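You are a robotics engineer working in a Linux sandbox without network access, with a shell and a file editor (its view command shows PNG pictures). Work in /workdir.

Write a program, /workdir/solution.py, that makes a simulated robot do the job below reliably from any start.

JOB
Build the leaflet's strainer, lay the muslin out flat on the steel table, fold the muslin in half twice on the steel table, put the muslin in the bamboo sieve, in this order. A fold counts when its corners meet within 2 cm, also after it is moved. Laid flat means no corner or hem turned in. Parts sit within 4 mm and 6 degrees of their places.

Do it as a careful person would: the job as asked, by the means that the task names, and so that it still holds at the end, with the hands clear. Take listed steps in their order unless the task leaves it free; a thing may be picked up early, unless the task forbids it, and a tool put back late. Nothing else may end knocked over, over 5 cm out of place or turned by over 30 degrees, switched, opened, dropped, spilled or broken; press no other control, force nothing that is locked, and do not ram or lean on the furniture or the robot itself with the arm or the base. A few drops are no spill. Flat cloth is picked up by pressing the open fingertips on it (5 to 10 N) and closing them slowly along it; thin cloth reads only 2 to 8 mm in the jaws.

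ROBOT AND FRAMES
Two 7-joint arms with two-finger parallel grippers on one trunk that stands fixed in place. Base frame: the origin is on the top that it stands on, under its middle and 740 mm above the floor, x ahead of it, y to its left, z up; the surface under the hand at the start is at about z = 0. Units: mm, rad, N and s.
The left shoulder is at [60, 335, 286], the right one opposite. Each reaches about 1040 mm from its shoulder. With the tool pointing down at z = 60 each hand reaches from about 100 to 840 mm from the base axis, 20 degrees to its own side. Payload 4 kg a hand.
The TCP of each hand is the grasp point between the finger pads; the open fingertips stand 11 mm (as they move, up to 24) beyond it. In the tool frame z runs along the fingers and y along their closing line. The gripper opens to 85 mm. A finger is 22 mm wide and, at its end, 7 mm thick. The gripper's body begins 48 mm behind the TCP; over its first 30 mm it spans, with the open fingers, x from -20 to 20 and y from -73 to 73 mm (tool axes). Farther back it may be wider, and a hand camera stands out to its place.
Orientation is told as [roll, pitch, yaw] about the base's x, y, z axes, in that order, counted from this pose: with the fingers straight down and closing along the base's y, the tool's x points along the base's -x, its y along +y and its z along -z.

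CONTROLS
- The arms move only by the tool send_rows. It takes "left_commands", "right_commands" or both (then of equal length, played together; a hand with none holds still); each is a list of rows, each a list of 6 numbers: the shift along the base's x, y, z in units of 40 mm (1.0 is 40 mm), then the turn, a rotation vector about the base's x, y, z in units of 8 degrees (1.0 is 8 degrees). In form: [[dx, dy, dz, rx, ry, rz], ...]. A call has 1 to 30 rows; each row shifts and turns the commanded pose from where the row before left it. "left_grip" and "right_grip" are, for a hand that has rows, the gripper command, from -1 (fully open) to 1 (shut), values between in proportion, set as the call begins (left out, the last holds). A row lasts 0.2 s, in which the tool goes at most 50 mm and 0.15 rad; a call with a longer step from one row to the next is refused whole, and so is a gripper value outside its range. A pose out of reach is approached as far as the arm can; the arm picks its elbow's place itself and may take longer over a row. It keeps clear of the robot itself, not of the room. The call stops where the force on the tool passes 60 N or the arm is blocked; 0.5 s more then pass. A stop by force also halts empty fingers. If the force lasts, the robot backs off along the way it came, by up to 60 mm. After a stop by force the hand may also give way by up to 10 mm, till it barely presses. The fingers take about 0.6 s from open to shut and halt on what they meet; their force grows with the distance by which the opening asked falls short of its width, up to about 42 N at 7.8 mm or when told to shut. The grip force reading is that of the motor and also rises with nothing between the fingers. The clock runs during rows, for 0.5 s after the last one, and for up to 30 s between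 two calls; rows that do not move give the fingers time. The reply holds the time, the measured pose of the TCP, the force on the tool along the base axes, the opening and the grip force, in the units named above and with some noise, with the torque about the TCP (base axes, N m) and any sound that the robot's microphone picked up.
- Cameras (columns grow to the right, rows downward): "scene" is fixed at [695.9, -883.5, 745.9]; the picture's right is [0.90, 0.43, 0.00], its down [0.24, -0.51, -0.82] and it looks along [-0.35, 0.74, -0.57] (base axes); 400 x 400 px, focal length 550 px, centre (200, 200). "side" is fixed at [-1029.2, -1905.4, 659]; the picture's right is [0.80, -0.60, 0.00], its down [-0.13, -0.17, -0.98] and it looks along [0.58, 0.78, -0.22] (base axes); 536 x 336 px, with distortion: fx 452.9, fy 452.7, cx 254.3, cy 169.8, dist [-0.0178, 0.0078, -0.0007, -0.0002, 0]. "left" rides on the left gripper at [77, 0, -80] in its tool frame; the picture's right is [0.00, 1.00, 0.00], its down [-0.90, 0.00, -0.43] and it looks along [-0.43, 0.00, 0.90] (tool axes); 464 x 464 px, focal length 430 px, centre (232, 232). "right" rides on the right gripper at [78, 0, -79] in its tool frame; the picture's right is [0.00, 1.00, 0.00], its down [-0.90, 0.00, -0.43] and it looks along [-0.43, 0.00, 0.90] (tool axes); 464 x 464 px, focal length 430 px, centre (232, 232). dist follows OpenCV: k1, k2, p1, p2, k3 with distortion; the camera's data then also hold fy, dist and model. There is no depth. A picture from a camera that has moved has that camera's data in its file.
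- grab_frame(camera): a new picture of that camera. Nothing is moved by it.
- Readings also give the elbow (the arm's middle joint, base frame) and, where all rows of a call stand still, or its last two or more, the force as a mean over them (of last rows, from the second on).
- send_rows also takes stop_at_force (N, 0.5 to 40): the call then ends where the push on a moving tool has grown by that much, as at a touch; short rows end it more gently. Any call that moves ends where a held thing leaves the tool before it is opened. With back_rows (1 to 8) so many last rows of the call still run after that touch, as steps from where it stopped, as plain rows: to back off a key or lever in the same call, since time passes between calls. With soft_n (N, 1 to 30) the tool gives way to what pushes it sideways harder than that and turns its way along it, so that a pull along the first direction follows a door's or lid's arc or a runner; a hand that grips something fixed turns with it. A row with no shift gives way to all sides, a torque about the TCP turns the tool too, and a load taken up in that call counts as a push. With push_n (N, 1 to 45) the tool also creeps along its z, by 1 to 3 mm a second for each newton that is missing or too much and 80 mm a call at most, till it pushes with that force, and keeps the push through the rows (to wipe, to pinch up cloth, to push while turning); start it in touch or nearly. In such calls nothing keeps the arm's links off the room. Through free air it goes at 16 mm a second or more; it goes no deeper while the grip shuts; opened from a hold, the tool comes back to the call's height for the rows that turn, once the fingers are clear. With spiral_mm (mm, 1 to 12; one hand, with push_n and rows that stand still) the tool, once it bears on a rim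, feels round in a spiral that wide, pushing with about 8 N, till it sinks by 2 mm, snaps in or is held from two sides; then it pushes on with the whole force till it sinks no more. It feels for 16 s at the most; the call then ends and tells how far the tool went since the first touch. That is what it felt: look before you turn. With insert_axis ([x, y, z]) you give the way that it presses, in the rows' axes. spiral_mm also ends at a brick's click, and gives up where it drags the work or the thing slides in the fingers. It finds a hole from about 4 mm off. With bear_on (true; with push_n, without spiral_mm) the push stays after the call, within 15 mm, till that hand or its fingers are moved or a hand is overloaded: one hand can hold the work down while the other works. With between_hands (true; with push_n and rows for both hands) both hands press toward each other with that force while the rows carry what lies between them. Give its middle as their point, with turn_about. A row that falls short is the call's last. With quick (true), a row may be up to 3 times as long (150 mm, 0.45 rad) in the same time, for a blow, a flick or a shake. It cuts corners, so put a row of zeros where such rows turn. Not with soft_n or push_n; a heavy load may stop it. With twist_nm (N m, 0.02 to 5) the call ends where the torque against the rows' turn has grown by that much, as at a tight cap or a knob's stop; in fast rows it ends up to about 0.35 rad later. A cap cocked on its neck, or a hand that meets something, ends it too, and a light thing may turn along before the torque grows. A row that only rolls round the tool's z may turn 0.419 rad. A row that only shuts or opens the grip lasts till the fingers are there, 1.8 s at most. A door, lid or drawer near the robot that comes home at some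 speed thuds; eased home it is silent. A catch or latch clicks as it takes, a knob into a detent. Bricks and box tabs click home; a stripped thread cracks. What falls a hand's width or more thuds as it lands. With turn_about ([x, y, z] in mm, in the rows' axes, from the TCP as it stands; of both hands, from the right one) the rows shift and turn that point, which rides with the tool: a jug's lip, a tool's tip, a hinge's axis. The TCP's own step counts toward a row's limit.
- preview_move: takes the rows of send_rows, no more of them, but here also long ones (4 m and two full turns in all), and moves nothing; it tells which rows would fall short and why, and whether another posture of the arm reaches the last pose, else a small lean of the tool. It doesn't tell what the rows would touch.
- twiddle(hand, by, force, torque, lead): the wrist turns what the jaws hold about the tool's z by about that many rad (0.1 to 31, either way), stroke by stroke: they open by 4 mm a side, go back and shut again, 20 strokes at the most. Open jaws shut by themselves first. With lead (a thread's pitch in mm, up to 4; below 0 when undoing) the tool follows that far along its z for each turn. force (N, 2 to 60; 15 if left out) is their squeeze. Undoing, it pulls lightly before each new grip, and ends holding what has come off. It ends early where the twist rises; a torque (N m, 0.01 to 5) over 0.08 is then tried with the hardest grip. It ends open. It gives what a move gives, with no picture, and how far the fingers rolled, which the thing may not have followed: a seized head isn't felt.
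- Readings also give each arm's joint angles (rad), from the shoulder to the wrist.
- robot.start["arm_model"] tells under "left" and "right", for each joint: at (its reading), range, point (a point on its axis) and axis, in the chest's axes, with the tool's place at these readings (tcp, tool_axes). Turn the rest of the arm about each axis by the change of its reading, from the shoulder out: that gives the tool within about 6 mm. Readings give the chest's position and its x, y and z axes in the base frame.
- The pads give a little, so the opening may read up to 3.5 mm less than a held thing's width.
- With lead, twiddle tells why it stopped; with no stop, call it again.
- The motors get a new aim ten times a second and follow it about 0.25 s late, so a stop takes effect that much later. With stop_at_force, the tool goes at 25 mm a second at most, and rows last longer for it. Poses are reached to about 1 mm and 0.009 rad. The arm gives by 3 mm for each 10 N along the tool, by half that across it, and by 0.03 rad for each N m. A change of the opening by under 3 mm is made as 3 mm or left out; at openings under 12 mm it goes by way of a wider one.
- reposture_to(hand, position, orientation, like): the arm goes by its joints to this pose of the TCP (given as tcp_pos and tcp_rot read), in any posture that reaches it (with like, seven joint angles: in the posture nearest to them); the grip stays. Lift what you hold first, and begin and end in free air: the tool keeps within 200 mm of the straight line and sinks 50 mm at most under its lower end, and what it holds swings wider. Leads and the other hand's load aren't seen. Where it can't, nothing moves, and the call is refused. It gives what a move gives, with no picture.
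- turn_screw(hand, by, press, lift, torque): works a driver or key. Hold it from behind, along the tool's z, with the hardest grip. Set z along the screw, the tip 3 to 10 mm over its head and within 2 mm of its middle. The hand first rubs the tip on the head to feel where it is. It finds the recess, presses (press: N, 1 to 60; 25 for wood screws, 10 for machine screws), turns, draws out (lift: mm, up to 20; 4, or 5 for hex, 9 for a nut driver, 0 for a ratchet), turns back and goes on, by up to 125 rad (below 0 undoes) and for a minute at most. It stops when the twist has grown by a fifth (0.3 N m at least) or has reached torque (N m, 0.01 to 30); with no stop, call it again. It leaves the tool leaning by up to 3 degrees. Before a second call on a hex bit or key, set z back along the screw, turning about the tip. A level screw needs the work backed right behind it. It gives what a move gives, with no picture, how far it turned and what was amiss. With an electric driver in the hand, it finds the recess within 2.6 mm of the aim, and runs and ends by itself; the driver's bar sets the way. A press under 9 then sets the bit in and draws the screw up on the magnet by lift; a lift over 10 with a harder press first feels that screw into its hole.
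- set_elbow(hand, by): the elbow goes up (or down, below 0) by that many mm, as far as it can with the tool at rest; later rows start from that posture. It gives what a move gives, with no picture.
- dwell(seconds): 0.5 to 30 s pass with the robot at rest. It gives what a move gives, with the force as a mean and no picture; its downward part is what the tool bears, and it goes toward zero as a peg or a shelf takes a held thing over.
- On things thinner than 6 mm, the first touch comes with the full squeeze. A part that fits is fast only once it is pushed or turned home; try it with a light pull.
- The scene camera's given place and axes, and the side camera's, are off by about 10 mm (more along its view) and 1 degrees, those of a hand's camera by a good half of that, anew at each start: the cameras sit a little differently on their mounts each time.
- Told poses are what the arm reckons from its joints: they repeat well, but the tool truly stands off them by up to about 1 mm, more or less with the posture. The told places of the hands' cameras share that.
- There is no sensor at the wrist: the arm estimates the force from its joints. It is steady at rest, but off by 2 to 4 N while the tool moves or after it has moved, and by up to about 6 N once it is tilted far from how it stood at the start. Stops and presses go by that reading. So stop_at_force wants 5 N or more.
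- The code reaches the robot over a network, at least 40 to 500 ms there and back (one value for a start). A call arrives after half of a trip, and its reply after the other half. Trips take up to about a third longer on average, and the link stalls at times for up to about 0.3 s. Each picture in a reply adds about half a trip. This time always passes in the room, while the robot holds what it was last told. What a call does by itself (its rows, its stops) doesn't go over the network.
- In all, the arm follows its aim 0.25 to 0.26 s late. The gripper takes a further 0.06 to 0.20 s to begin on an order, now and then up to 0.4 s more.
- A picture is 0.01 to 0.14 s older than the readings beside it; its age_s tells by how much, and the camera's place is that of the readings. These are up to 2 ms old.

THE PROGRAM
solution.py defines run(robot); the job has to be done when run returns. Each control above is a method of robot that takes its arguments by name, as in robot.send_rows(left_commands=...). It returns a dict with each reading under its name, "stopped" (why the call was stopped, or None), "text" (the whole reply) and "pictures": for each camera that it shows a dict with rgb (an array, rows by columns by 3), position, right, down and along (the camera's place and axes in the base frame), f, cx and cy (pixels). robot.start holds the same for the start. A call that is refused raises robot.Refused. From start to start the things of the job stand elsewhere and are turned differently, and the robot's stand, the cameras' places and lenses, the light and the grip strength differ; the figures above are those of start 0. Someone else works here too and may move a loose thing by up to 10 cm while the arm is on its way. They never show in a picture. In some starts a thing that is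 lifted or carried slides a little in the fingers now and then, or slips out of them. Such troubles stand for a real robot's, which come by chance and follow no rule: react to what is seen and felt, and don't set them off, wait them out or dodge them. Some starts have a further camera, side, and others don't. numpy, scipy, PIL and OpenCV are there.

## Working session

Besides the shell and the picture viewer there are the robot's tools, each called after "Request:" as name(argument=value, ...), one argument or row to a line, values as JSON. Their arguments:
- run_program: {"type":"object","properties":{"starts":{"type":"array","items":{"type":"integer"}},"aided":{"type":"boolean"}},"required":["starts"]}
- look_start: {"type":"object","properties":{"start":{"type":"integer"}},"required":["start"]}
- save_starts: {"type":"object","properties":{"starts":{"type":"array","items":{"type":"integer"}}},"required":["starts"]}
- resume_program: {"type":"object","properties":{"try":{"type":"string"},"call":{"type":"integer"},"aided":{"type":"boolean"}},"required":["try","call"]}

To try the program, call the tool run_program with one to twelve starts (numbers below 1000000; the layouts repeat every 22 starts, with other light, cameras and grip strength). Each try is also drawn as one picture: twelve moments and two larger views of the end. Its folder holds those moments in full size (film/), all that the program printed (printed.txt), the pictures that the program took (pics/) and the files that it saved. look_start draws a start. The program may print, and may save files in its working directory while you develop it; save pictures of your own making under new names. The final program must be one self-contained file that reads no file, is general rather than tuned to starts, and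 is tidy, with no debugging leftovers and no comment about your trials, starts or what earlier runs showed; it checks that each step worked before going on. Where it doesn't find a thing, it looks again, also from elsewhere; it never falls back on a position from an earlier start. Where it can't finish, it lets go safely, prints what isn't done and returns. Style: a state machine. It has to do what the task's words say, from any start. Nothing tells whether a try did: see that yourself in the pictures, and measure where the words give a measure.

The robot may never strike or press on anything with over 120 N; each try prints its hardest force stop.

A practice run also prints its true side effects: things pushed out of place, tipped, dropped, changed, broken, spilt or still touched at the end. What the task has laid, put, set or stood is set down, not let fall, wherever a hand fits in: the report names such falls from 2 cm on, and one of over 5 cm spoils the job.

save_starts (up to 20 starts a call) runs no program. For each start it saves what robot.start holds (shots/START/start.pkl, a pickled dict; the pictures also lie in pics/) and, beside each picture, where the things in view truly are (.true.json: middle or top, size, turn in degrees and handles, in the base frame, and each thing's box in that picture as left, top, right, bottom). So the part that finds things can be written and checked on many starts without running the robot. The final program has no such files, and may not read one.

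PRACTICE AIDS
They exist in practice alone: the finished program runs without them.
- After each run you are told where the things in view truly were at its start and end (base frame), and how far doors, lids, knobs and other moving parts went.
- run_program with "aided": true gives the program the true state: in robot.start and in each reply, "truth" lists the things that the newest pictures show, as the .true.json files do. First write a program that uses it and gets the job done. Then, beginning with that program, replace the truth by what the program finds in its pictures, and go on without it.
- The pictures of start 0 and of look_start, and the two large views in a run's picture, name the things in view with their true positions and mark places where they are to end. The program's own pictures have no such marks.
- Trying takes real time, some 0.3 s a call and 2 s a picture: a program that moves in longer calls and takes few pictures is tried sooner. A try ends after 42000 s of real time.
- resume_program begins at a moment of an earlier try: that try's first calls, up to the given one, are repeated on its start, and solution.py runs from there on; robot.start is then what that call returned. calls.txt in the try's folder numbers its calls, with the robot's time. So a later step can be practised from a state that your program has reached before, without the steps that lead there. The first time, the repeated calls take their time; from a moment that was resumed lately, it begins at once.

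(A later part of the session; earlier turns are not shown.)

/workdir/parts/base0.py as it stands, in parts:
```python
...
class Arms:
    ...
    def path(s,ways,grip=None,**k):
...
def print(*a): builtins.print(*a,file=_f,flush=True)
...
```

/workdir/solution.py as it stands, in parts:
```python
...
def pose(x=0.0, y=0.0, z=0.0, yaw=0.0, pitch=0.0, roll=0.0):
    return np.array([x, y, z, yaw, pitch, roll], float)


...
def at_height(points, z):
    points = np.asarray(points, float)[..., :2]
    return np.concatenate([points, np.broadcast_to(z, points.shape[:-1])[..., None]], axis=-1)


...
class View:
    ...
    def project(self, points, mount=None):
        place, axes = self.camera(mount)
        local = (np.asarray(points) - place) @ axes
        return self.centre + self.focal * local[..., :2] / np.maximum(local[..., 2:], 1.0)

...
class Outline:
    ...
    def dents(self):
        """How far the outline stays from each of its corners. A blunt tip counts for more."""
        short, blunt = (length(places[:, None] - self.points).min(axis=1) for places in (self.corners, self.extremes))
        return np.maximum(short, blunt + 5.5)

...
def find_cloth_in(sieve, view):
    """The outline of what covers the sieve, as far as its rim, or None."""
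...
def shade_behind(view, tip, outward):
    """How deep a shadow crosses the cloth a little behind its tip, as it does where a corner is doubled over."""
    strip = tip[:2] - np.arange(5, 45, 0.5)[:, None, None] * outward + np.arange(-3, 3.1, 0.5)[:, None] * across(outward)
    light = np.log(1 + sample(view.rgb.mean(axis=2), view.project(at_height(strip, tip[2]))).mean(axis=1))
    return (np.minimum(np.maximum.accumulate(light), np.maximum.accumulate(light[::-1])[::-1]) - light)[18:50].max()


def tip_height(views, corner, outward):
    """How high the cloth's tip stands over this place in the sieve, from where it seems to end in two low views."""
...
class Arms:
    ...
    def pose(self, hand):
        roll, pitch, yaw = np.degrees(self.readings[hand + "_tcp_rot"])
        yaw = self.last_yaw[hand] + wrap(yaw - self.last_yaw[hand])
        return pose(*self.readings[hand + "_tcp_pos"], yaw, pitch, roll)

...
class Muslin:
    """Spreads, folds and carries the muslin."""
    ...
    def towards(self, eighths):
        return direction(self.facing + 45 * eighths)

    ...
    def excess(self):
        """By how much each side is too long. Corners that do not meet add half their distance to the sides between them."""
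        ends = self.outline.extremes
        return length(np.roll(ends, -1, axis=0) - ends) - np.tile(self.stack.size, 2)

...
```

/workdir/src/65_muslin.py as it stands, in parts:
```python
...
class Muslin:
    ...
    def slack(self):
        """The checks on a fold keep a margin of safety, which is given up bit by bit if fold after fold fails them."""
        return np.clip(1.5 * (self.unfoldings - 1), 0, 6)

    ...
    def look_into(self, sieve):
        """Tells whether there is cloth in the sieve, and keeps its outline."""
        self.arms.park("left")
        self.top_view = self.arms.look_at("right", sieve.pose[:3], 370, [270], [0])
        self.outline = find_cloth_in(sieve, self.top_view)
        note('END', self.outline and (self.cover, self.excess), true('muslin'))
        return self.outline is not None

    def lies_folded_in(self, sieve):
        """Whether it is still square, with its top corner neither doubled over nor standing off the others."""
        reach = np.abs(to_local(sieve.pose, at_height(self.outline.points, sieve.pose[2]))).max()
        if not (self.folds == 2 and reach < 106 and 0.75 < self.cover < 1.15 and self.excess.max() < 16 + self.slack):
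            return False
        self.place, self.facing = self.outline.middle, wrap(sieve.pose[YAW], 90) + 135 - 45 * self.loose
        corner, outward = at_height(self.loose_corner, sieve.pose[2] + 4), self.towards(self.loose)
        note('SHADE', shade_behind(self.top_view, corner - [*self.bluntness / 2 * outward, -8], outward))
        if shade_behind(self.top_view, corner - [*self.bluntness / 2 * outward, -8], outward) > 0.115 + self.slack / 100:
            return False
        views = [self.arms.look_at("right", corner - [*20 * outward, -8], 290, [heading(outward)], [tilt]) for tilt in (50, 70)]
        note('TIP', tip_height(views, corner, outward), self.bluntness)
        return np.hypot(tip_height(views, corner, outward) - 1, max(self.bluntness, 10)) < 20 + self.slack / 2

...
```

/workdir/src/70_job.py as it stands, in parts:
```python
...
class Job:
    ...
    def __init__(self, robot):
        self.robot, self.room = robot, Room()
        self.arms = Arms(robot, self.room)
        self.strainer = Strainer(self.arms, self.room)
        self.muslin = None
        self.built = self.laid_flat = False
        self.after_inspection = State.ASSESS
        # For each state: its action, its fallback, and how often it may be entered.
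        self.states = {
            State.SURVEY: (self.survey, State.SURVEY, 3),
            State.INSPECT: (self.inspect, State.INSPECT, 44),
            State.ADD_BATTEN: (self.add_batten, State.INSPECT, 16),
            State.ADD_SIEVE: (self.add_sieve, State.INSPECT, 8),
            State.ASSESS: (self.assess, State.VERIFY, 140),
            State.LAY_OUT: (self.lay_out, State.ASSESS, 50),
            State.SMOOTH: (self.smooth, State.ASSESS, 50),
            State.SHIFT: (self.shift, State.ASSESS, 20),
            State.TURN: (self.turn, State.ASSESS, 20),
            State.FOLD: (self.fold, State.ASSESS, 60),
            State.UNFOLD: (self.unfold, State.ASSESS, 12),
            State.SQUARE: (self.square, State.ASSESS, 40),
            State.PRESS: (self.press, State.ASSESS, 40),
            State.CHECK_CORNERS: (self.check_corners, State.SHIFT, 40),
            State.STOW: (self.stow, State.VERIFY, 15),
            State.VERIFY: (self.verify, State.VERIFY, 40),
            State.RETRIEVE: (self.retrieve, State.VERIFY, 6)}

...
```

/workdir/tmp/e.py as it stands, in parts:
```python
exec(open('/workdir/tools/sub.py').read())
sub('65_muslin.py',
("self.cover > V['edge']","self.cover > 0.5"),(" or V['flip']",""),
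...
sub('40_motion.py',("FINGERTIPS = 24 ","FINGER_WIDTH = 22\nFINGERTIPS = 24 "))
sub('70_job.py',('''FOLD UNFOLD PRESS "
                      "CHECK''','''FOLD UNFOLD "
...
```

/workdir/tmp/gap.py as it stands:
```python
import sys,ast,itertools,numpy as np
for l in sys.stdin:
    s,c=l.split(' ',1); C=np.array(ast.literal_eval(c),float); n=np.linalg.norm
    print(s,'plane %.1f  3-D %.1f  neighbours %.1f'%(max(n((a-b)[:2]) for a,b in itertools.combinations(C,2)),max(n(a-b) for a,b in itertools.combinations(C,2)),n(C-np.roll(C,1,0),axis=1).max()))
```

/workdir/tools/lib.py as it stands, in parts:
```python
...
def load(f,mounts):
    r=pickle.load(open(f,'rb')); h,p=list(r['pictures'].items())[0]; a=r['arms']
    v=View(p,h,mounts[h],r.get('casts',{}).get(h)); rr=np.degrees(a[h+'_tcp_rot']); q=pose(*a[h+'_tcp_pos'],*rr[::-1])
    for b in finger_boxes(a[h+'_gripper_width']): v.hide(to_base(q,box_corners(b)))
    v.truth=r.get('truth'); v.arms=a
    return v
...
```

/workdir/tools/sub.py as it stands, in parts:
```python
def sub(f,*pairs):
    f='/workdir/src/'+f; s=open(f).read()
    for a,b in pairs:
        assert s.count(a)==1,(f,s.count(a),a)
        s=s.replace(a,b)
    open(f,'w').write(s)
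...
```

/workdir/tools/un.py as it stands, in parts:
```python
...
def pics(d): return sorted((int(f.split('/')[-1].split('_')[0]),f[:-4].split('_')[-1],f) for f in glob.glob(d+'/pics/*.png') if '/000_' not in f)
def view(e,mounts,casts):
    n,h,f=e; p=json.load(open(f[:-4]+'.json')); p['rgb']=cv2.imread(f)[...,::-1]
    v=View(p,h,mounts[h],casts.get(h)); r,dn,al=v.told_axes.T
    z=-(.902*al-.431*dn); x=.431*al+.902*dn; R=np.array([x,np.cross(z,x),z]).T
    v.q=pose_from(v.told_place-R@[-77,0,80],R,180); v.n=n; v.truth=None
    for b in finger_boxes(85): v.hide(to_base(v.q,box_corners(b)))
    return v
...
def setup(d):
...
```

Request:
run_program(
  starts=[300,301,302,303,304,305,306,307,308,309,310,311],
)

```text
start 300: the program ran to its end; ended at 3916 s after 1535 calls; force stops 0; side effects: none; picture: runs/107_start300/film.png
truly, at the start (base frame, mm): sieve batten middle [436.0, 286.0, 13.0], turned -112.0 degrees; sieve batten middle [594.0, 298.0, 13.0], turned 58.0 degrees; bamboo sieve middle [229.0, 214.0, 21.0], turned -89.0 degrees; muslin middle [296.0, -33.0, 15.0], its own corners [[411.0, -34.0, 1.0], [353.0, 38.0, 2.0], [229.0, -60.0, 5.0], [232.0, -128.0, 1.0]], 23% lying open; steel table top [320.0, -4.0, 0.0], turned 90.0 degrees; bamboo sieve top [229.0, 214.0, 4.0], turned 91.0 degrees; strainer leaflet middle [590.0, -178.0, 133.0], turned -91.0 degrees; blue syrup pan middle [340.0, -320.0, 38.0], turned 0.0 degrees; light switch rocker middle [735.0, 200.0, 453.0], turned to 7.0 degrees (shut -7.0, open 7.0)
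truly, at the end (base frame, mm): sieve batten middle [341.0, -375.0, 79.0], turned -180.0 degrees; sieve batten middle [340.0, -266.0, 79.0], turned 0.0 degrees; bamboo sieve middle [341.0, -319.0, 104.0], turned -90.0 degrees; muslin middle [348.0, -329.0, 91.0], its own corners [[268.0, -256.0, 93.0], [282.0, -260.0, 103.0], [281.0, -247.0, 97.0], [267.0, -258.0, 95.0]], 26% lying open; steel table top [320.0, -4.0, 0.0], turned 90.0 degrees; bamboo sieve top [341.0, -319.0, 87.0], turned -180.0 degrees; blue syrup pan middle [340.0, -320.0, 38.0], turned 0.0 degrees; strainer leaflet middle [590.0, -178.0, 133.0], turned -91.0 degrees; light switch rocker middle [735.0, 200.0, 453.0], turned to 7.0 degrees (shut -7.0, open 7.0)
truly, parts that move: light switch rocker turns from -7 (shut) to 7 (open) degrees: 7 at the start, 7 to 7 on the way, 7 at the end
Done.

start 301: the program ran to its end; ended at 706 s after 300 calls; force stops 0; side effects: none; picture: runs/107_start301/film.png
truly, at the start (base frame, mm): sieve batten middle [442.0, 260.0, 13.0], turned -86.0 degrees; sieve batten middle [590.0, 158.0, 13.0], turned -50.0 degrees; bamboo sieve middle [269.0, 189.0, 21.0], turned 75.0 degrees; muslin middle [382.0, -80.0, 14.0], its own corners [[494.0, -103.0, 1.0], [461.0, -7.0, 1.0], [313.0, -92.0, 1.0], [300.0, -174.0, 1.0]], 26% lying open; steel table top [320.0, -54.0, 0.0], turned 90.0 degrees; bamboo sieve top [269.0, 189.0, 4.0], turned -105.0 degrees; strainer leaflet middle [610.0, -188.0, 133.0], turned -90.0 degrees; light switch rocker middle [734.0, 150.0, 453.0], turned to 7.0 degrees (shut -7.0, open 7.0); blue syrup pan middle [340.0, -370.0, 38.0], turned 0.0 degrees
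truly, at the end (base frame, mm): sieve batten middle [341.0, -424.0, 79.0], turned 0.0 degrees; sieve batten middle [340.0, -315.0, 79.0], turned 0.0 degrees; bamboo sieve middle [341.0, -369.0, 104.0], turned 90.0 degrees; muslin middle [345.0, -374.0, 90.0], its own corners [[270.0, -294.0, 90.0], [275.0, -302.0, 99.0], [268.0, -309.0, 91.0], [275.0, -292.0, 88.0]], 26% lying open; steel table top [320.0, -54.0, 0.0], turned 90.0 degrees; bamboo sieve top [341.0, -369.0, 87.0], turned -180.0 degrees; blue syrup pan middle [340.0, -370.0, 38.0], turned 0.0 degrees; strainer leaflet middle [610.0, -188.0, 133.0], turned -90.0 degrees; light switch rocker middle [734.0, 150.0, 453.0], turned to 7.0 degrees (shut -7.0, open 7.0)
truly, parts that move: light switch rocker turns from -7 (shut) to 7 (open) degrees: 7 at the start, 7 to 7 on the way, 7 at the end
ADD_BATTEN: the fingers met something above the batten
Done.

start 302: the program ran to its end; ended at 4741 s after 1688 calls; force stops 0; side effects: none; picture: runs/107_start302/film.png
truly, at the start (base frame, mm): sieve batten middle [442.0, 219.0, 13.0], turned -84.0 degrees; sieve batten middle [590.0, 238.0, 13.0], turned -44.0 degrees; bamboo sieve middle [245.0, 278.0, 21.0], turned 6.0 degrees; muslin middle [298.0, -41.0, 14.0], its own corners [[413.0, -60.0, 3.0], [362.0, 12.0, 2.0], [226.0, -43.0, 1.0], [212.0, -122.0, 1.0]], 23% lying open; steel table top [320.0, -4.0, 0.0], turned 90.0 degrees; bamboo sieve top [245.0, 278.0, 4.0], turned -174.0 degrees; light switch rocker middle [734.0, 200.0, 453.0], turned to 7.0 degrees (shut -7.0, open 7.0); strainer leaflet middle [613.0, -194.0, 133.0], turned -93.0 degrees; blue syrup pan middle [340.0, -320.0, 38.0], turned 0.0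 degrees
truly, at the end (base frame, mm): sieve batten middle [341.0, -375.0, 79.0], turned 0.0 degrees; sieve batten middle [341.0, -265.0, 79.0], turned 0.0 degrees; bamboo sieve middle [340.0, -319.0, 104.0], turned 0.0 degrees; muslin middle [345.0, -336.0, 97.0], its own corners [[296.0, -249.0, 88.0], [286.0, -269.0, 98.0], [284.0, -246.0, 90.0], [289.0, -250.0, 88.0]], 24% lying open; steel table top [320.0, -4.0, 0.0], turned 90.0 degrees; bamboo sieve top [340.0, -319.0, 87.0], turned 180.0 degrees; blue syrup pan middle [340.0, -320.0, 38.0], turned 0.0 degrees; strainer leaflet middle [613.0, -194.0, 133.0], turned -93.0 degrees; light switch rocker middle [734.0, 200.0, 453.0], turned to 7.0 degrees (shut -7.0, open 7.0)
truly, parts that move: light switch rocker turns from -7 (shut) to 7 (open) degrees: 7 at the start, 7 to 7 on the way, 7 at the end
ADD_BATTEN: stopped in row 5 (left hand): the held thing left the tool; the commanded pose is now the measured one
ADD_BATTEN: stopped in row 4 (left hand): the held thing left the tool; the commanded pose is now the measured one
ASSESS: the left hand fell short of its place
STOW: the fingers do not feel four layers at the corner
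LAY_OUT: the muslin is not between the fingers
Done.

start 303: the program ran to its end; ended at 1871 s after 739 calls; force stops 0; side effects: none; picture: runs/107_start303/film.png
truly, at the start (base frame, mm): sieve batten middle [459.0, 315.0, 13.0], turned -89.0 degrees; sieve batten middle [530.0, 196.0, 13.0], turned 91.0 degrees; bamboo sieve middle [251.0, 209.0, 21.0], turned -94.0 degrees; muslin middle [312.0, -73.0, 16.0], its own corners [[433.0, -80.0, 6.0], [370.0, -15.0, 1.0], [218.0, -80.0, 1.0], [323.0, -198.0, 1.0]], 25% lying open; steel table top [320.0, -4.0, 0.0], turned 90.0 degrees; bamboo sieve top [251.0, 209.0, 4.0], turned 86.0 degrees; strainer leaflet middle [594.0, -169.0, 133.0], turned -86.0 degrees; light switch rocker middle [734.0, 200.0, 453.0], turned to 7.0 degrees (shut -7.0, open 7.0); blue syrup pan middle [340.0, -320.0, 38.0], turned 0.0 degrees
truly, at the end (base frame, mm): sieve batten middle [340.0, -266.0, 79.0], turned 0.0 degrees; sieve batten middle [340.0, -375.0, 79.0], turned 180.0 degrees; bamboo sieve middle [340.0, -319.0, 104.0], turned -90.0 degrees; muslin middle [341.0, -330.0, 91.0], its own corners [[268.0, -252.0, 90.0], [268.0, -254.0, 91.0], [264.0, -251.0, 94.0], [278.0, -254.0, 100.0]], 25% lying open; steel table top [320.0, -4.0, 0.0], turned 90.0 degrees; bamboo sieve top [340.0, -319.0, 87.0], turned -180.0 degrees; blue syrup pan middle [340.0, -320.0, 38.0], turned 0.0 degrees; strainer leaflet middle [594.0, -169.0, 133.0], turned -86.0 degrees; light switch rocker middle [734.0, 200.0, 453.0], turned to 7.0 degrees (shut -7.0, open 7.0)
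truly, parts that move: light switch rocker turns from -7 (shut) to 7 (open) degrees: 7 at the start, 7 to 7 on the way, 7 at the end
STOW: the fingers do not feel four layers at the corner
UNFOLD: the muslin is not between the fingers
Done.

start 304: the program ran to its end; ended at 3152 s after 1148 calls; force stops 0; side effects: none; picture: runs/107_start304/film.png
truly, at the start (base frame, mm): sieve batten middle [399.0, 202.0, 13.0], turned -76.0 degrees; sieve batten middle [537.0, 227.0, 13.0], turned -94.0 degrees; bamboo sieve middle [209.0, 152.0, 21.0], turned 5.0 degrees; muslin middle [268.0, -90.0, 17.0], its own corners [[367.0, -131.0, 3.0], [345.0, -59.0, 1.0], [178.0, -75.0, 1.0], [214.0, -183.0, 1.0]], 23% lying open; steel table top [320.0, -54.0, 0.0], turned 90.0 degrees; bamboo sieve top [209.0, 152.0, 4.0], turned -175.0 degrees; light switch rocker middle [734.0, 150.0, 453.0], turned to 7.0 degrees (shut -7.0, open 7.0); strainer leaflet middle [599.0, -168.0, 133.0], turned -94.0 degrees; blue syrup pan middle [340.0, -370.0, 38.0], turned 0.0 degrees
truly, at the end (base frame, mm): sieve batten middle [340.0, -425.0, 79.0], turned 0.0 degrees; sieve batten middle [339.0, -315.0, 79.0], turned 180.0 degrees; bamboo sieve middle [341.0, -369.0, 104.0], turned 0.0 degrees; muslin middle [344.0, -375.0, 94.0], its own corners [[263.0, -305.0, 94.0], [277.0, -308.0, 87.0], [269.0, -308.0, 99.0], [281.0, -312.0, 92.0]], 24% lying open; steel table top [320.0, -54.0, 0.0], turned 90.0 degrees; bamboo sieve top [341.0, -369.0, 87.0], turned 180.0 degrees; blue syrup pan middle [340.0, -370.0, 38.0], turned 0.0 degrees; strainer leaflet middle [599.0, -168.0, 133.0], turned -94.0 degrees
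truly, parts that move: light switch rocker turns from -7 (shut) to 7 (open) degrees: 7 at the start, 7 to 7 on the way, 7 at the end
LAY_OUT: the right hand fell short of its place
LAY_OUT: the muslin is not between the fingers
Done.

start 305: the program ran to its end; ended at 654 s after 291 calls; force stops 0; side effects: none; picture: runs/107_start305/film.png
truly, at the start (base frame, mm): sieve batten middle [437.0, 232.0, 13.0], turned -98.0 degrees; sieve batten middle [608.0, 234.0, 13.0], turned -107.0 degrees; bamboo sieve middle [257.0, 243.0, 21.0], turned -105.0 degrees; muslin middle [359.0, 0.0, 13.0], its own corners [[474.0, -48.0, 1.0], [431.0, 48.0, 1.0], [294.0, 5.0, 7.0], [302.0, -107.0, 1.0]], 28% lying open; steel table top [320.0, -4.0, 0.0], turned 90.0 degrees; bamboo sieve top [257.0, 243.0, 4.0], turned 75.0 degrees; light switch rocker middle [734.0, 200.0, 453.0], turned to 7.0 degrees (shut -7.0, open 7.0); strainer leaflet middle [587.0, -141.0, 133.0], turned -87.0 degrees; blue syrup pan middle [340.0, -320.0, 38.0], turned 0.0 degrees
truly, at the end (base frame, mm): sieve batten middle [340.0, -375.0, 79.0], turned -180.0 degrees; sieve batten middle [340.0, -265.0, 79.0], turned -180.0 degrees; bamboo sieve middle [340.0, -319.0, 104.0], turned -90.0 degrees; muslin middle [344.0, -325.0, 94.0], its own corners [[263.0, -261.0, 90.0], [264.0, -255.0, 98.0], [268.0, -256.0, 98.0], [263.0, -261.0, 88.0]], 23% lying open; steel table top [320.0, -4.0, 0.0], turned 90.0 degrees; bamboo sieve top [340.0, -319.0, 87.0], turned -180.0 degrees; blue syrup pan middle [340.0, -320.0, 38.0], turned 0.0 degrees; light switch rocker middle [734.0, 200.0, 453.0], turned to 7.0 degrees (shut -7.0, open 7.0); strainer leaflet middle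 [587.0, -141.0, 133.0], turned -87.0 degrees
truly, parts that move: light switch rocker turns from -7 (shut) to 7 (open) degrees: 7 at the start, 7 to 7 on the way, 7 at the end
Done.

start 306: the program ran to its end; ended at 6851 s after 2393 calls; force stops 0; side effects: none; picture: runs/107_start306/film.png
truly, at the start (base frame, mm): sieve batten middle [379.0, 173.0, 13.0], turned -89.0 degrees; sieve batten middle [500.0, 260.0, 13.0], turned -119.0 degrees; bamboo sieve middle [156.0, 148.0, 21.0], turned 91.0 degrees; muslin middle [295.0, -52.0, 15.0], its own corners [[404.0, -29.0, 12.0], [305.0, 64.0, 10.0], [294.0, -114.0, 29.0], [330.0, -192.0, 1.0]], 24% lying open; steel table top [270.0, -54.0, 0.0], turned 90.0 degrees; bamboo sieve top [156.0, 148.0, 4.0], turned -89.0 degrees; light switch rocker middle [684.0, 150.0, 453.0], turned to 7.0 degrees (shut -7.0, open 7.0); strainer leaflet middle [538.0, -112.0, 133.0], turned -87.0 degrees; blue syrup pan middle [290.0, -370.0, 38.0], turned 0.0 degrees
truly, at the end (base frame, mm): sieve batten middle [290.0, -425.0, 79.0], turned 0.0 degrees; sieve batten middle [290.0, -315.0, 79.0], turned -180.0 degrees; bamboo sieve middle [291.0, -370.0, 104.0], turned 90.0 degrees; muslin middle [289.0, -387.0, 93.0], its own corners [[219.0, -313.0, 99.0], [222.0, -314.0, 88.0], [224.0, -300.0, 88.0], [218.0, -313.0, 95.0]], 26% lying open; steel table top [270.0, -54.0, 0.0], turned 90.0 degrees; bamboo sieve top [291.0, -370.0, 87.0], turned 180.0 degrees; blue syrup pan middle [290.0, -370.0, 38.0], turned 0.0 degrees; light switch rocker middle [684.0, 150.0, 453.0], turned to 7.0 degrees (shut -7.0, open 7.0); strainer leaflet middle [538.0, -112.0, 133.0], turned -87.0 degrees
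truly, parts that move: light switch rocker turns from -7 (shut) to 7 (open) degrees: 7 at the start, 7 to 7 on the way, 7 at the end
FOLD: the muslin's edge is not where it was
SMOOTH: the left hand fell short of its place
Done.

start 307: the program ran to its end; ended at 728 s after 316 calls; force stops 0; side effects: none; picture: runs/107_start307/film.png
truly, at the start (base frame, mm): sieve batten middle [616.0, 275.0, 13.0], turned -107.0 degrees; sieve batten middle [465.0, 233.0, 13.0], turned -97.0 degrees; bamboo sieve middle [262.0, 221.0, 21.0], turned 10.0 degrees; muslin middle [279.0, -47.0, 15.0], its own corners [[398.0, -53.0, 1.0], [326.0, 3.0, 2.0], [189.0, -74.0, 1.0], [226.0, -156.0, 1.0]], 25% lying open; steel table top [320.0, -4.0, 0.0], turned 90.0 degrees; bamboo sieve top [262.0, 221.0, 4.0], turned -170.0 degrees; strainer leaflet middle [619.0, -98.0, 133.0], turned -88.0 degrees; light switch rocker middle [734.0, 200.0, 453.0], turned to 7.0 degrees (shut -7.0, open 7.0); blue syrup pan middle [340.0, -320.0, 38.0], turned 0.0 degrees
truly, at the end (base frame, mm): sieve batten middle [341.0, -265.0, 79.0], turned -180.0 degrees; sieve batten middle [340.0, -375.0, 79.0], turned 0.0 degrees; bamboo sieve middle [341.0, -320.0, 104.0], turned 0.0 degrees; muslin middle [350.0, -319.0, 90.0], its own corners [[267.0, -251.0, 88.0], [272.0, -246.0, 100.0], [275.0, -247.0, 101.0], [276.0, -246.0, 91.0]], 26% lying open; steel table top [320.0, -4.0, 0.0], turned 90.0 degrees; bamboo sieve top [341.0, -320.0, 87.0], turned 180.0 degrees; blue syrup pan middle [340.0, -320.0, 38.0], turned 0.0 degrees; light switch rocker middle [734.0, 200.0, 453.0], turned to 7.0 degrees (shut -7.0, open 7.0)
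truly, parts that move: light switch rocker turns from -7 (shut) to 7 (open) degrees: 7 at the start, 7 to 7 on the way, 7 at the end
Done.

start 308: the program ran to its end; ended at 5583 s after 2092 calls; force stops 0; side effects: none; picture: runs/107_start308/film.png
truly, at the start (base frame, mm): sieve batten middle [520.0, 203.0, 13.0], turned -94.0 degrees; sieve batten middle [342.0, 234.0, 13.0], turned -103.0 degrees; bamboo sieve middle [162.0, 147.0, 21.0], turned 3.0 degrees; muslin middle [270.0, -79.0, 14.0], its own corners [[385.0, -82.0, 1.0], [323.0, -18.0, 2.0], [193.0, -106.0, 1.0], [182.0, -171.0, 1.0]], 24% lying open; steel table top [320.0, -54.0, 0.0], turned 90.0 degrees; bamboo sieve top [162.0, 147.0, 4.0], turned -177.0 degrees; strainer leaflet middle [612.0, -175.0, 133.0], turned -95.0 degrees; blue syrup pan middle [340.0, -370.0, 38.0], turned 0.0 degrees; light switch rocker middle [734.0, 150.0, 453.0], turned to 7.0 degrees (shut -7.0, open 7.0)
truly, at the end (base frame, mm): sieve batten middle [340.0, -316.0, 79.0], turned 0.0 degrees; sieve batten middle [340.0, -425.0, 79.0], turned -180.0 degrees; bamboo sieve middle [341.0, -371.0, 104.0], turned 0.0 degrees; muslin middle [338.0, -369.0, 92.0], its own corners [[271.0, -288.0, 97.0], [280.0, -288.0, 99.0], [271.0, -289.0, 105.0], [271.0, -305.0, 110.0]], 25% lying open; steel table top [320.0, -54.0, 0.0], turned 90.0 degrees; bamboo sieve top [341.0, -371.0, 87.0], turned 180.0 degrees; blue syrup pan middle [340.0, -370.0, 38.0], turned 0.0 degrees; strainer leaflet middle [612.0, -175.0, 133.0], turned -95.0 degrees; light switch rocker middle [734.0, 150.0, 453.0], turned to 7.0 degrees (shut -7.0, open 7.0)
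truly, parts that move: light switch rocker turns from -7 (shut) to 7 (open) degrees: 7 at the start, 7 to 7 on the way, 7 at the end
LAY_OUT: the muslin is not between the fingers
Done.

start 309: the program ran to its end; ended at 676 s after 275 calls; force stops 0; side effects: none; picture: runs/107_start309/film.png
truly, at the start (base frame, mm): sieve batten middle [402.0, 360.0, 13.0], turned -88.0 degrees; sieve batten middle [502.0, 361.0, 13.0], turned -74.0 degrees; bamboo sieve middle [261.0, 332.0, 21.0], turned 0.0 degrees; muslin middle [304.0, 47.0, 17.0], its own corners [[406.0, 7.0, 1.0], [360.0, 85.0, 2.0], [201.0, 85.0, 1.0], [269.0, -52.0, 1.0]], 20% lying open; steel table top [270.0, 46.0, 0.0], turned 90.0 degrees; bamboo sieve top [261.0, 332.0, 4.0], turned -180.0 degrees; strainer leaflet middle [545.0, -37.0, 133.0], turned -93.0 degrees; light switch rocker middle [684.0, 250.0, 453.0], turned to 7.0 degrees (shut -7.0, open 7.0); blue syrup pan middle [290.0, -270.0, 38.0], turned 0.0 degrees
truly, at the end (base frame, mm): sieve batten middle [291.0, -216.0, 79.0], turned 0.0 degrees; sieve batten middle [291.0, -325.0, 79.0], turned 0.0 degrees; bamboo sieve middle [291.0, -269.0, 104.0], turned 0.0 degrees; muslin middle [293.0, -281.0, 90.0], its own corners [[216.0, -204.0, 92.0], [227.0, -204.0, 93.0], [225.0, -196.0, 91.0], [222.0, -199.0, 92.0]], 26% lying open; steel table top [270.0, 46.0, 0.0], turned 90.0 degrees; bamboo sieve top [291.0, -269.0, 87.0], turned 180.0 degrees; light switch rocker middle [684.0, 250.0, 453.0], turned to 7.0 degrees (shut -7.0, open 7.0); blue syrup pan middle [291.0, -270.0, 38.0], turned 0.0 degrees
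truly, parts that move: light switch rocker turns from -7 (shut) to 7 (open) degrees: 7 at the start, 7 to 7 on the way, 7 at the end
Done.

start 310: the program ran to its end; ended at 1805 s after 706 calls; force stops 0; side effects: none; picture: runs/107_start310/film.png
truly, at the start (base frame, mm): sieve batten middle [411.0, 174.0, 13.0], turned -99.0 degrees; sieve batten middle [571.0, 226.0, 13.0], turned -63.0 degrees; bamboo sieve middle [206.0, 151.0, 21.0], turned -90.0 degrees; muslin middle [327.0, -89.0, 14.0], its own corners [[438.0, -74.0, 1.0], [353.0, -16.0, 1.0], [257.0, -122.0, 2.0], [345.0, -202.0, 2.0]], 23% lying open; steel table top [320.0, -54.0, 0.0], turned 90.0 degrees; bamboo sieve top [206.0, 151.0, 4.0], turned 90.0 degrees; strainer leaflet middle [595.0, -177.0, 133.0], turned -95.0 degrees; light switch rocker middle [734.0, 150.0, 453.0], turned to 7.0 degrees (shut -7.0, open 7.0); blue syrup pan middle [340.0, -370.0, 38.0], turned 0.0 degrees
truly, at the end (base frame, mm): sieve batten middle [340.0, -425.0, 79.0], turned -180.0 degrees; sieve batten middle [341.0, -314.0, 79.0], turned 0.0 degrees; bamboo sieve middle [341.0, -370.0, 104.0], turned -90.0 degrees; muslin middle [347.0, -382.0, 92.0], its own corners [[265.0, -322.0, 96.0], [280.0, -311.0, 90.0], [271.0, -304.0, 92.0], [273.0, -294.0, 88.0]], 27% lying open; steel table top [320.0, -54.0, 0.0], turned 90.0 degrees; bamboo sieve top [341.0, -370.0, 87.0], turned -180.0 degrees; blue syrup pan middle [340.0, -370.0, 38.0], turned 0.0 degrees; strainer leaflet middle [595.0, -177.0, 133.0], turned -95.0 degrees
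truly, parts that move: light switch rocker turns from -7 (shut) to 7 (open) degrees: 7 at the start, 7 to 7 on the way, 7 at the end
LAY_OUT: the muslin is not between the fingers
Done.

start 311: the program ran to its end; ended at 683 s after 291 calls; force stops 0; side effects: none; picture: runs/107_start311/film.png
truly, at the start (base frame, mm): sieve batten middle [441.0, 201.0, 13.0], turned -97.0 degrees; sieve batten middle [594.0, 263.0, 13.0], turned -97.0 degrees; bamboo sieve middle [253.0, 229.0, 21.0], turned 81.0 degrees; muslin middle [241.0, -55.0, 17.0], its own corners [[346.0, -100.0, 1.0], [317.0, -1.0, 1.0], [139.0, -34.0, 1.0], [206.0, -158.0, 1.0]], 23% lying open; steel table top [320.0, -54.0, 0.0], turned 90.0 degrees; bamboo sieve top [253.0, 229.0, 4.0], turned -99.0 degrees; strainer leaflet middle [590.0, -122.0, 133.0], turned -89.0 degrees; light switch rocker middle [734.0, 150.0, 453.0], turned to 7.0 degrees (shut -7.0, open 7.0); blue syrup pan middle [340.0, -370.0, 38.0], turned 0.0 degrees
truly, at the end (base frame, mm): sieve batten middle [340.0, -425.0, 79.0], turned 180.0 degrees; sieve batten middle [340.0, -315.0, 79.0], turned 180.0 degrees; bamboo sieve middle [340.0, -368.0, 104.0], turned 90.0 degrees; muslin middle [344.0, -377.0, 90.0], its own corners [[271.0, -298.0, 93.0], [280.0, -302.0, 97.0], [261.0, -306.0, 88.0], [266.0, -307.0, 90.0]], 26% lying open; steel table top [320.0, -54.0, 0.0], turned 90.0 degrees; bamboo sieve top [340.0, -368.0, 87.0], turned 180.0 degrees; blue syrup pan middle [340.0, -370.0, 38.0], turned 0.0 degrees; strainer leaflet middle [590.0, -122.0, 133.0], turned -89.0 degrees; light switch rocker middle [734.0, 150.0, 453.0], turned to 7.0 degrees (shut -7.0, open 7.0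)
truly, parts that move: light switch rocker turns from -7 (shut) to 7 (open) degrees: 7 at the start, 7 to 7 on the way, 7 at the end
Done.
```

```bash
cd /workdir && python3 tmp/gap.py <<'E'
300 [[268.0, -256.0, 93.0], [282.0, -260.0, 103.0], [281.0, -247.0, 97.0], [267.0, -258.0, 95.0]]
301 [[270.0, -294.0, 90.0], [275.0, -302.0, 99.0], [268.0, -309.0, 91.0], [275.0, -292.0, 88.0]]
302 [[296.0, -249.0, 88.0], [286.0, -269.0, 98.0], [284.0, -246.0, 90.0], [289.0, -250.0, 88.0]]
303 [[268.0, -252.0, 90.0], [268.0, -254.0, 91.0], [264.0, -251.0, 94.0], [278.0, -254.0, 100.0]]
304 [[263.0, -305.0, 94.0], [277.0, -308.0, 87.0], [269.0, -308.0, 99.0], [281.0, -312.0, 92.0]]
305 [[263.0, -261.0, 90.0], [264.0, -255.0, 98.0], [268.0, -256.0, 98.0], [263.0, -261.0, 88.0]]
306 [[219.0, -313.0, 99.0], [222.0, -314.0, 88.0], [224.0, -300.0, 88.0], [218.0, -313.0, 95.0]]
307 [[267.0, -251.0, 88.0], [272.0, -246.0, 100.0], [275.0, -247.0, 101.0], [276.0, -246.0, 91.0]]
308 [[271.0, -288.0, 97.0], [280.0, -288.0, 99.0], [271.0, -289.0, 105.0], [271.0, -305.0, 110.0]]
309 [[216.0, -204.0, 92.0], [227.0, -204.0, 93.0], [225.0, -196.0, 91.0], [222.0, -199.0, 92.0]]
310 [[265.0, -322.0, 96.0], [280.0, -311.0, 90.0], [271.0, -304.0, 92.0], [273.0, -294.0, 88.0]]
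311 [[271.0, -298.0, 93.0], [280.0, -302.0, 97.0], [261.0, -306.0, 88.0], [266.0, -307.0, 90.0]]
E
cat tools/un.py tools/seq.py; ls runs/107_start310 runs/107_start310/pics | tail -30
```

```text
300 plane 17.8  3-D 17.9  neighbours 17.9
301 plane 18.4  3-D 18.6  neighbours 18.6
302 plane 23.1  3-D 24.5  neighbours 24.5
303 plane 14.3  3-D 15.5  neighbours 15.5
304 plane 19.3  3-D 19.4  neighbours 19.4
305 plane 7.1  3-D 12.2  neighbours 12.2
306 plane 14.3  3-D 17.7  neighbours 15.9
307 plane 10.3  3-D 15.8  neighbours 13.9
308 plane 19.2  3-D 22.2  neighbours 21.4
309 plane 12.0  3-D 12.1  neighbours 11.0
310 plane 29.1  3-D 30.2  neighbours 30.2
311 plane 19.4  3-D 21.4  neighbours 21.4
import os; os.environ['OMP_NUM_THREADS']='1'
exec(open('/workdir/tools/lib.py').read())
import json
cv2.setNumThreads(1)
note=lambda *a:None; true=lambda n:0
def pics(d): return sorted((int(f.split('/')[-1].split('_')[0]),f[:-4].split('_')[-1],f) for f in glob.glob(d+'/pics/*.png') if '/000_' not in f)
def view(e,mounts,casts):
    n,h,f=e; p=json.load(open(f[:-4]+'.json')); p['rgb']=cv2.imread(f)[...,::-1]
    v=View(p,h,mounts[h],casts.get(h)); r,dn,al=v.told_axes.T
    z=-(.902*al-.431*dn); x=.431*al+.902*dn; R=np.array([x,np.cross(z,x),z]).T
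    v.q=pose_from(v.told_place-R@[-77,0,80],R,180); v.n=n; v.truth=None
    for b in finger_boxes(85): v.hide(to_base(v.q,box_corners(b)))
    return v
def pair(es,mounts,casts):
    vs=[view(e,mounts,casts) for e in es]
    for v,o in zip(vs,vs[::-1]):
        for *c,r in hand_balls(o.q,85): v.hide(c+box_corners([(-r,r)]*3)@v.told_axes.T)
    return vs
def setup(d):
    if not os.path.exists(d+'/state.pk'):
        P=pics(d)
        class A:
            mounts={h:pose() for h in HANDS}; casts={}
            def reposture(s,*a): pass
            def viewpoint(s,*a): pass
            def look_from(s,v): return pair([P.pop(0),P.pop(0)],s.mounts,s.casts)
        a,room=A(),Room(); S=Strainer(a,room); S.survey()
        pickle.dump(dict(mounts=a.mounts,casts=a.casts,leaflet=S.leaflet.pose,pan=S.pan.pose,sieve=S.pan.pose+pose(z=83),table=(room.wall,room.right_edge,room.left_edge)),open(d+'/state.pk','wb'))
    st=pickle.load(open(d+'/state.pk','rb')); return room_of(d),st['mounts'],st['casts']
def looks(d):
    if os.path.exists(d+'/looks.pk'): return pickle.load(open(d+'/looks.pk','rb'))
    room,m,c=setup(d); P=pics(d); out=[]; k=0
    J=[json.load(open(e[2][:-4]+'.json')) for e in P]
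    while k<len(P):
        if k+1<len(P) and P[k][1]=='left' and P[k+1][0]==P[k][0]+1 and abs(wrap(heading(np.array(J[k]['along']))-215))<3:
            o=find_cloth(pair(P[k:k+2],m,c),room); out.append((P[k][0],'look',o and (o.points,o.hidden))); k+=2
        else: out.append((P[k][0],P[k][1],J[k])); k+=1
    pickle.dump(out,open(d+'/looks.pk','wb')); return out
if __name__=='__main__':
    for d in sys.argv[1:]: looks(d)
exec(open('/workdir/tools/un.py').read().split("if __name__")[0])
for d in sys.argv[1:]:
    s=[];last=None;run=0
    L=looks(d); print('\n==',d[-3:],'edge %.0f'%room_of(d).left_edge)
    for n,k,o in L:
        if k!='look':
            if s and k=='left': s.append('g')
            elif s and o['along'][2]<-.99 and s[-1]!='s': s.append('s')
            continue
        if o is None: s.append('-'); continue
        o=Outline(*o); c=o.area/HEM**2; f=o.area/o.size.prod()
        e=o.extremes; sd=length(np.roll(e,-1,0)-e)
        if c<.31 and f>.8:
            ex=sd-154; pr=ex+np.roll(ex,1); t='Q%.0f,%.0f,%.0f'%(ex.max(),(pr-np.roll(pr,2)/2).max(),o.dents.max())
            if o.points[:,1].max()>room_of(d).left_edge-10: t='E'
        elif .43<c<.58 and f>.86 and o.size[0]>290: ex=sd-[315,154]*2; t='H%.0f,%.0f'%(ex[1::2].max(),ex[::2].max())
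        else: t='%.0f'%(100*c)+('/%.0f'%o.dents.max() if c>.88 else '')
        if t[0] in 'HQ' and (not s or s[-1][0].isdigit()): t='@%d:'%n+t
        s.append(t)
    print(' '.join(s).replace('- - - - s ',''))
693_right.json
693_right.png
706_left.json
706_left.png
707_right.json
707_right.png
714_left.json
714_left.png
715_right.json
715_right.png
718_left.json
718_left.png
723_right.json
723_right.png
725_right.json
725_right.png
734_left.json
734_left.png
735_right.json
735_right.png
757_right.json
757_right.png
759_right.json
759_right.png
761_right.json
761_right.png
763_right.json
763_right.png
765_right.json
765_right.png
```

```bash
cd /workdir && cmp solution.py tmp/final_v3.py && cat > tmp/e107.py <<'E'
exec(open('/workdir/tools/un.py').read().split("if __name__")[0])
T={300:(341,-319,17.9),301:(341,-369,18.6),302:(340,-319,24.5),303:(340,-319,15.5),304:(341,-369,19.4),305:(340,-319,12.2),306:(291,-370,17.7),307:(341,-320,15.8),308:(341,-371,22.2),309:(291,-269,12.1),310:(341,-370,30.2),311:(340,-368,21.4)}
for s in map(int,sys.argv[1:]):
    x,y,g=T[s]; d=f'runs/107_start{s}'; room,m,c=setup(d); P=pics(d)[-8:]
    J=[json.load(open(e[2][:-4]+'.json')) for e in P]
    k=max(i for i,j in enumerate(J) if j['along'][2]>-.45)
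    top,v1,v2=[view(e,m,c) for e in P[k-2:k+1]]
    class S: pass
    S.pose=pose(x,y,83.5)
    M=Muslin.__new__(Muslin); M.outline=find_cloth_in(S,top); M.folds=2; M.loose=3; M.place=M.outline.middle; M.facing=0
    corner,out=at_height(M.loose_corner,87.5),M.towards(3)
    h=tip_height([v1,v2],corner,out)
    print(s,'true',g,'cover %.2f'%M.cover,'excess',M.excess.round(1),'fan %.1f blunt %.1f dent %.1f'%(M.fanning,M.bluntness,M.outline.dents.max()),'shade %.3f'%shade_behind(top,corner-[*M.bluntness/2*out,-8],out),'tip %.1f'%h,flush=True)
    tiles=[]
    for v in (top,v1,v2):
        u=v.project(corner[None]-[*10*out,-6])[0]; tiles.append(cv2.resize(cv2.getRectSubPix(np.uint8(v.rgb[...,::-1]).copy(),(100,100),tuple(map(float,u))),(240,240),interpolation=cv2.INTER_CUBIC))
    im=np.vstack(tiles); cv2.putText(im,f'{s}: {g}',(4,18),0,.6,(0,0,255),2); cv2.imwrite(f'tmp/e107_{s}.png',im)
E
(timeout 200 python3 tmp/e107.py 310 302 300 303 305 307 > tmp/e107a.txt 2>&1 & timeout 200 python3 tmp/e107.py 311 308 301 304 306 309 > tmp/e107b.txt 2>&1; wait); sort tmp/e107a.txt tmp/e107b.txt; python3 -c "
import cv2,numpy as np
cv2.imwrite('tmp/e107_all.png',np.hstack([cv2.imread(f'tmp/e107_{s}.png') for s in (310,311,302,308,301,303)]))"
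```

```text
300 true 17.9 cover 1.08 excess [ 6.4  3.7 13.9  3.1] fan 12.8 blunt 19.4 dent 16.9 shade 0.094 tip 12.6
301 true 18.6 cover 1.05 excess [2.2 3.7 8.1 5. ] fan 10.2 blunt 8.2 dent 9.7 shade 0.081 tip 13.4
302 true 24.5 cover 1.01 excess [ -1.1 -14.6   7.2   8.9] fan 23.9 blunt 4.6 dent 11.3 shade 0.040 tip 9.6
303 true 15.5 cover 1.05 excess [5.  5.2 6.5 5.3] fan 6.8 blunt 3.9 dent 9.1 shade 0.062 tip 11.5
304 true 19.4 cover 1.00 excess [  5.   -1.1   6.4 -10.2] fan 7.9 blunt 4.2 dent 13.6 shade 0.034 tip 14.3
305 true 12.2 cover 0.95 excess [  5.    2.  -24.7  -0.7] fan 19.7 blunt 3.4 dent 18.1 shade 0.022 tip 12.7
306 true 17.7 cover 1.07 excess [ 5.5  3.1 10.   4.8] fan 10.5 blunt 11.1 dent 13.7 shade 0.050 tip 13.0
307 true 15.8 cover 1.06 excess [5.3 2.4 9.7 3.9] fan 9.8 blunt 9.0 dent 10.9 shade 0.019 tip 10.6
308 true 22.2 cover 1.03 excess [4.1 3.1 0.3 4.7] fan 7.0 blunt 5.3 dent 14.7 shade 0.047 tip 20.4
309 true 12.1 cover 1.08 excess [ 7.  10.2 11.3  6.2] fan 14.9 blunt 13.0 dent 12.4 shade 0.042 tip 6.8
310 true 30.2 cover 1.11 excess [13.9  1.3 17.1  5.2] fan 14.7 blunt 7.2 dent 10.0 shade 0.015 tip 9.7
311 true 21.4 cover 1.06 excess [ 3.8  6.6 10.8  4.3] fan 13.3 blunt 13.7 dent 13.5 shade 0.015 tip 8.1
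```

View /workdir/runs/107_start310/film.png

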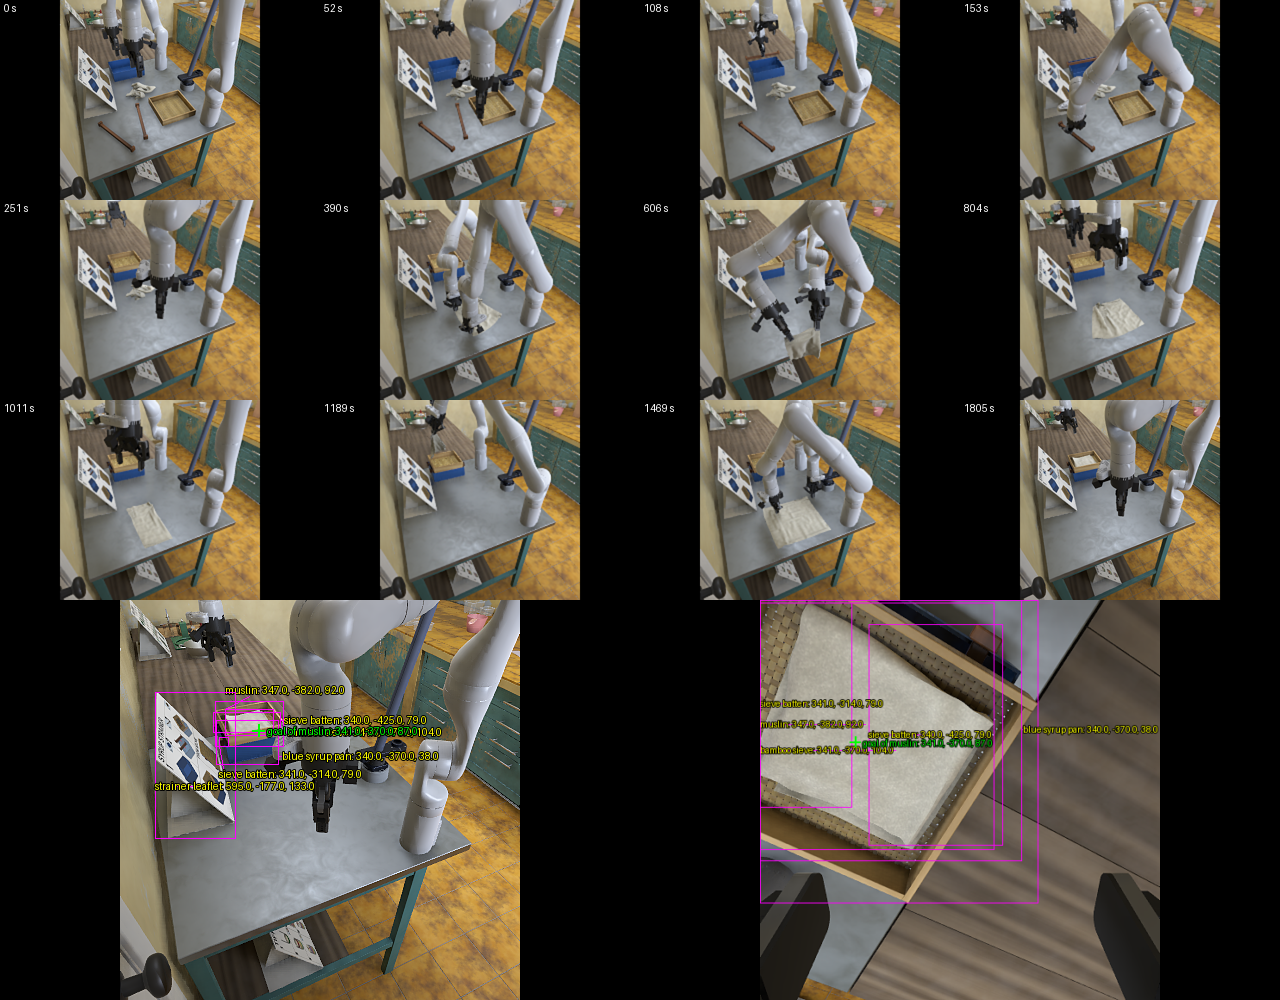

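```bash
cd /workdir && python3 - <<'E'
exec(open('/workdir/tools/sub.py').read())
sub('65_muslin.py',
('self.excess.max() < 16 + self.slack)','self.excess.max() < 16)'),
('> 0.115 + self.slack / 100:','> 0.115:'),
('max(self.bluntness, 10)) < 20 + self.slack / 2','max(self.bluntness, 10)) < 20'),
('The checks on a fold keep a margin of safety, which is given up bit by bit if fold after fold fails them.','The checks on the table are eased bit by bit if fold after fold fails them. The one in the sieve is not.'))
sub('70_job.py',('State.VERIFY, 140)','State.VERIFY, 220)'))
E
tools/final.sh; diff tmp/final_v3.py solution.py | grep '^>' | cut -c1-150
cat > tmp/replay.py <<'E'
exec(open('/workdir/tools/un.py').read().split("if __name__")[0])
sys.path.insert(0,'/workdir'); import solution
T={300:(341,-319,17.9),301:(341,-369,18.6),302:(340,-319,24.5),303:(340,-319,15.5),304:(341,-369,19.4),305:(340,-319,12.2),306:(291,-370,17.7),307:(341,-320,15.8),308:(341,-371,22.2),309:(291,-269,12.1),310:(341,-370,30.2),311:(340,-368,21.4)}
for s,(x,y,g) in T.items():
    d=f'runs/107_start{s}'; room,m,c=setup(d); P=pics(d)[-8:]
    k=max(i for i,e in enumerate(P) if json.load(open(e[2][:-4]+'.json'))['along'][2]>-.45)
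    vs=[view(e,m,c) for e in P[k-2:k+1]]
    class S: pass
    S.pose=pose(x,y,83.5)
    class A:
        def park(s,*a): pass
        def look_at(s,*a): return vs.pop(0)
    M=solution.Muslin.__new__(solution.Muslin); M.arms=A(); M.folds=2; M.loose=3; M.unfoldings=9
    print(s,'true gap',g,'accepted',bool(M.look_into(S) and M.lies_folded_in(S)))
E
timeout 100 python3 tmp/replay.py; grep -nE "open\(|pickle|truth" solution.py; tail -3 solution.py
```

```text
  2278  13617 112700 solution.py
>         """The checks on the table are eased bit by bit if fold after fold fails them. The one in the sieve is not."""
>         if not (self.folds == 2 and reach < 106 and 0.75 < self.cover < 1.15 and self.excess.max() < 16):
>         if shade_behind(self.top_view, corner - [*self.bluntness / 2 * outward, -8], outward) > 0.115:
>         return np.hypot(tip_height(views, corner, outward) - 1, max(self.bluntness, 10)) < 20
>             State.ASSESS: (self.assess, State.VERIFY, 220),
300 true gap 17.9 accepted False
301 true gap 18.6 accepted True
302 true gap 24.5 accepted True
303 true gap 15.5 accepted True
304 true gap 19.4 accepted True
305 true gap 12.2 accepted True
306 true gap 17.7 accepted True
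307 true gap 15.8 accepted True
308 true gap 22.2 accepted False
309 true gap 12.1 accepted True
310 true gap 30.2 accepted False
311 true gap 21.4 accepted True

def run(robot):
    Job(robot).run()
```

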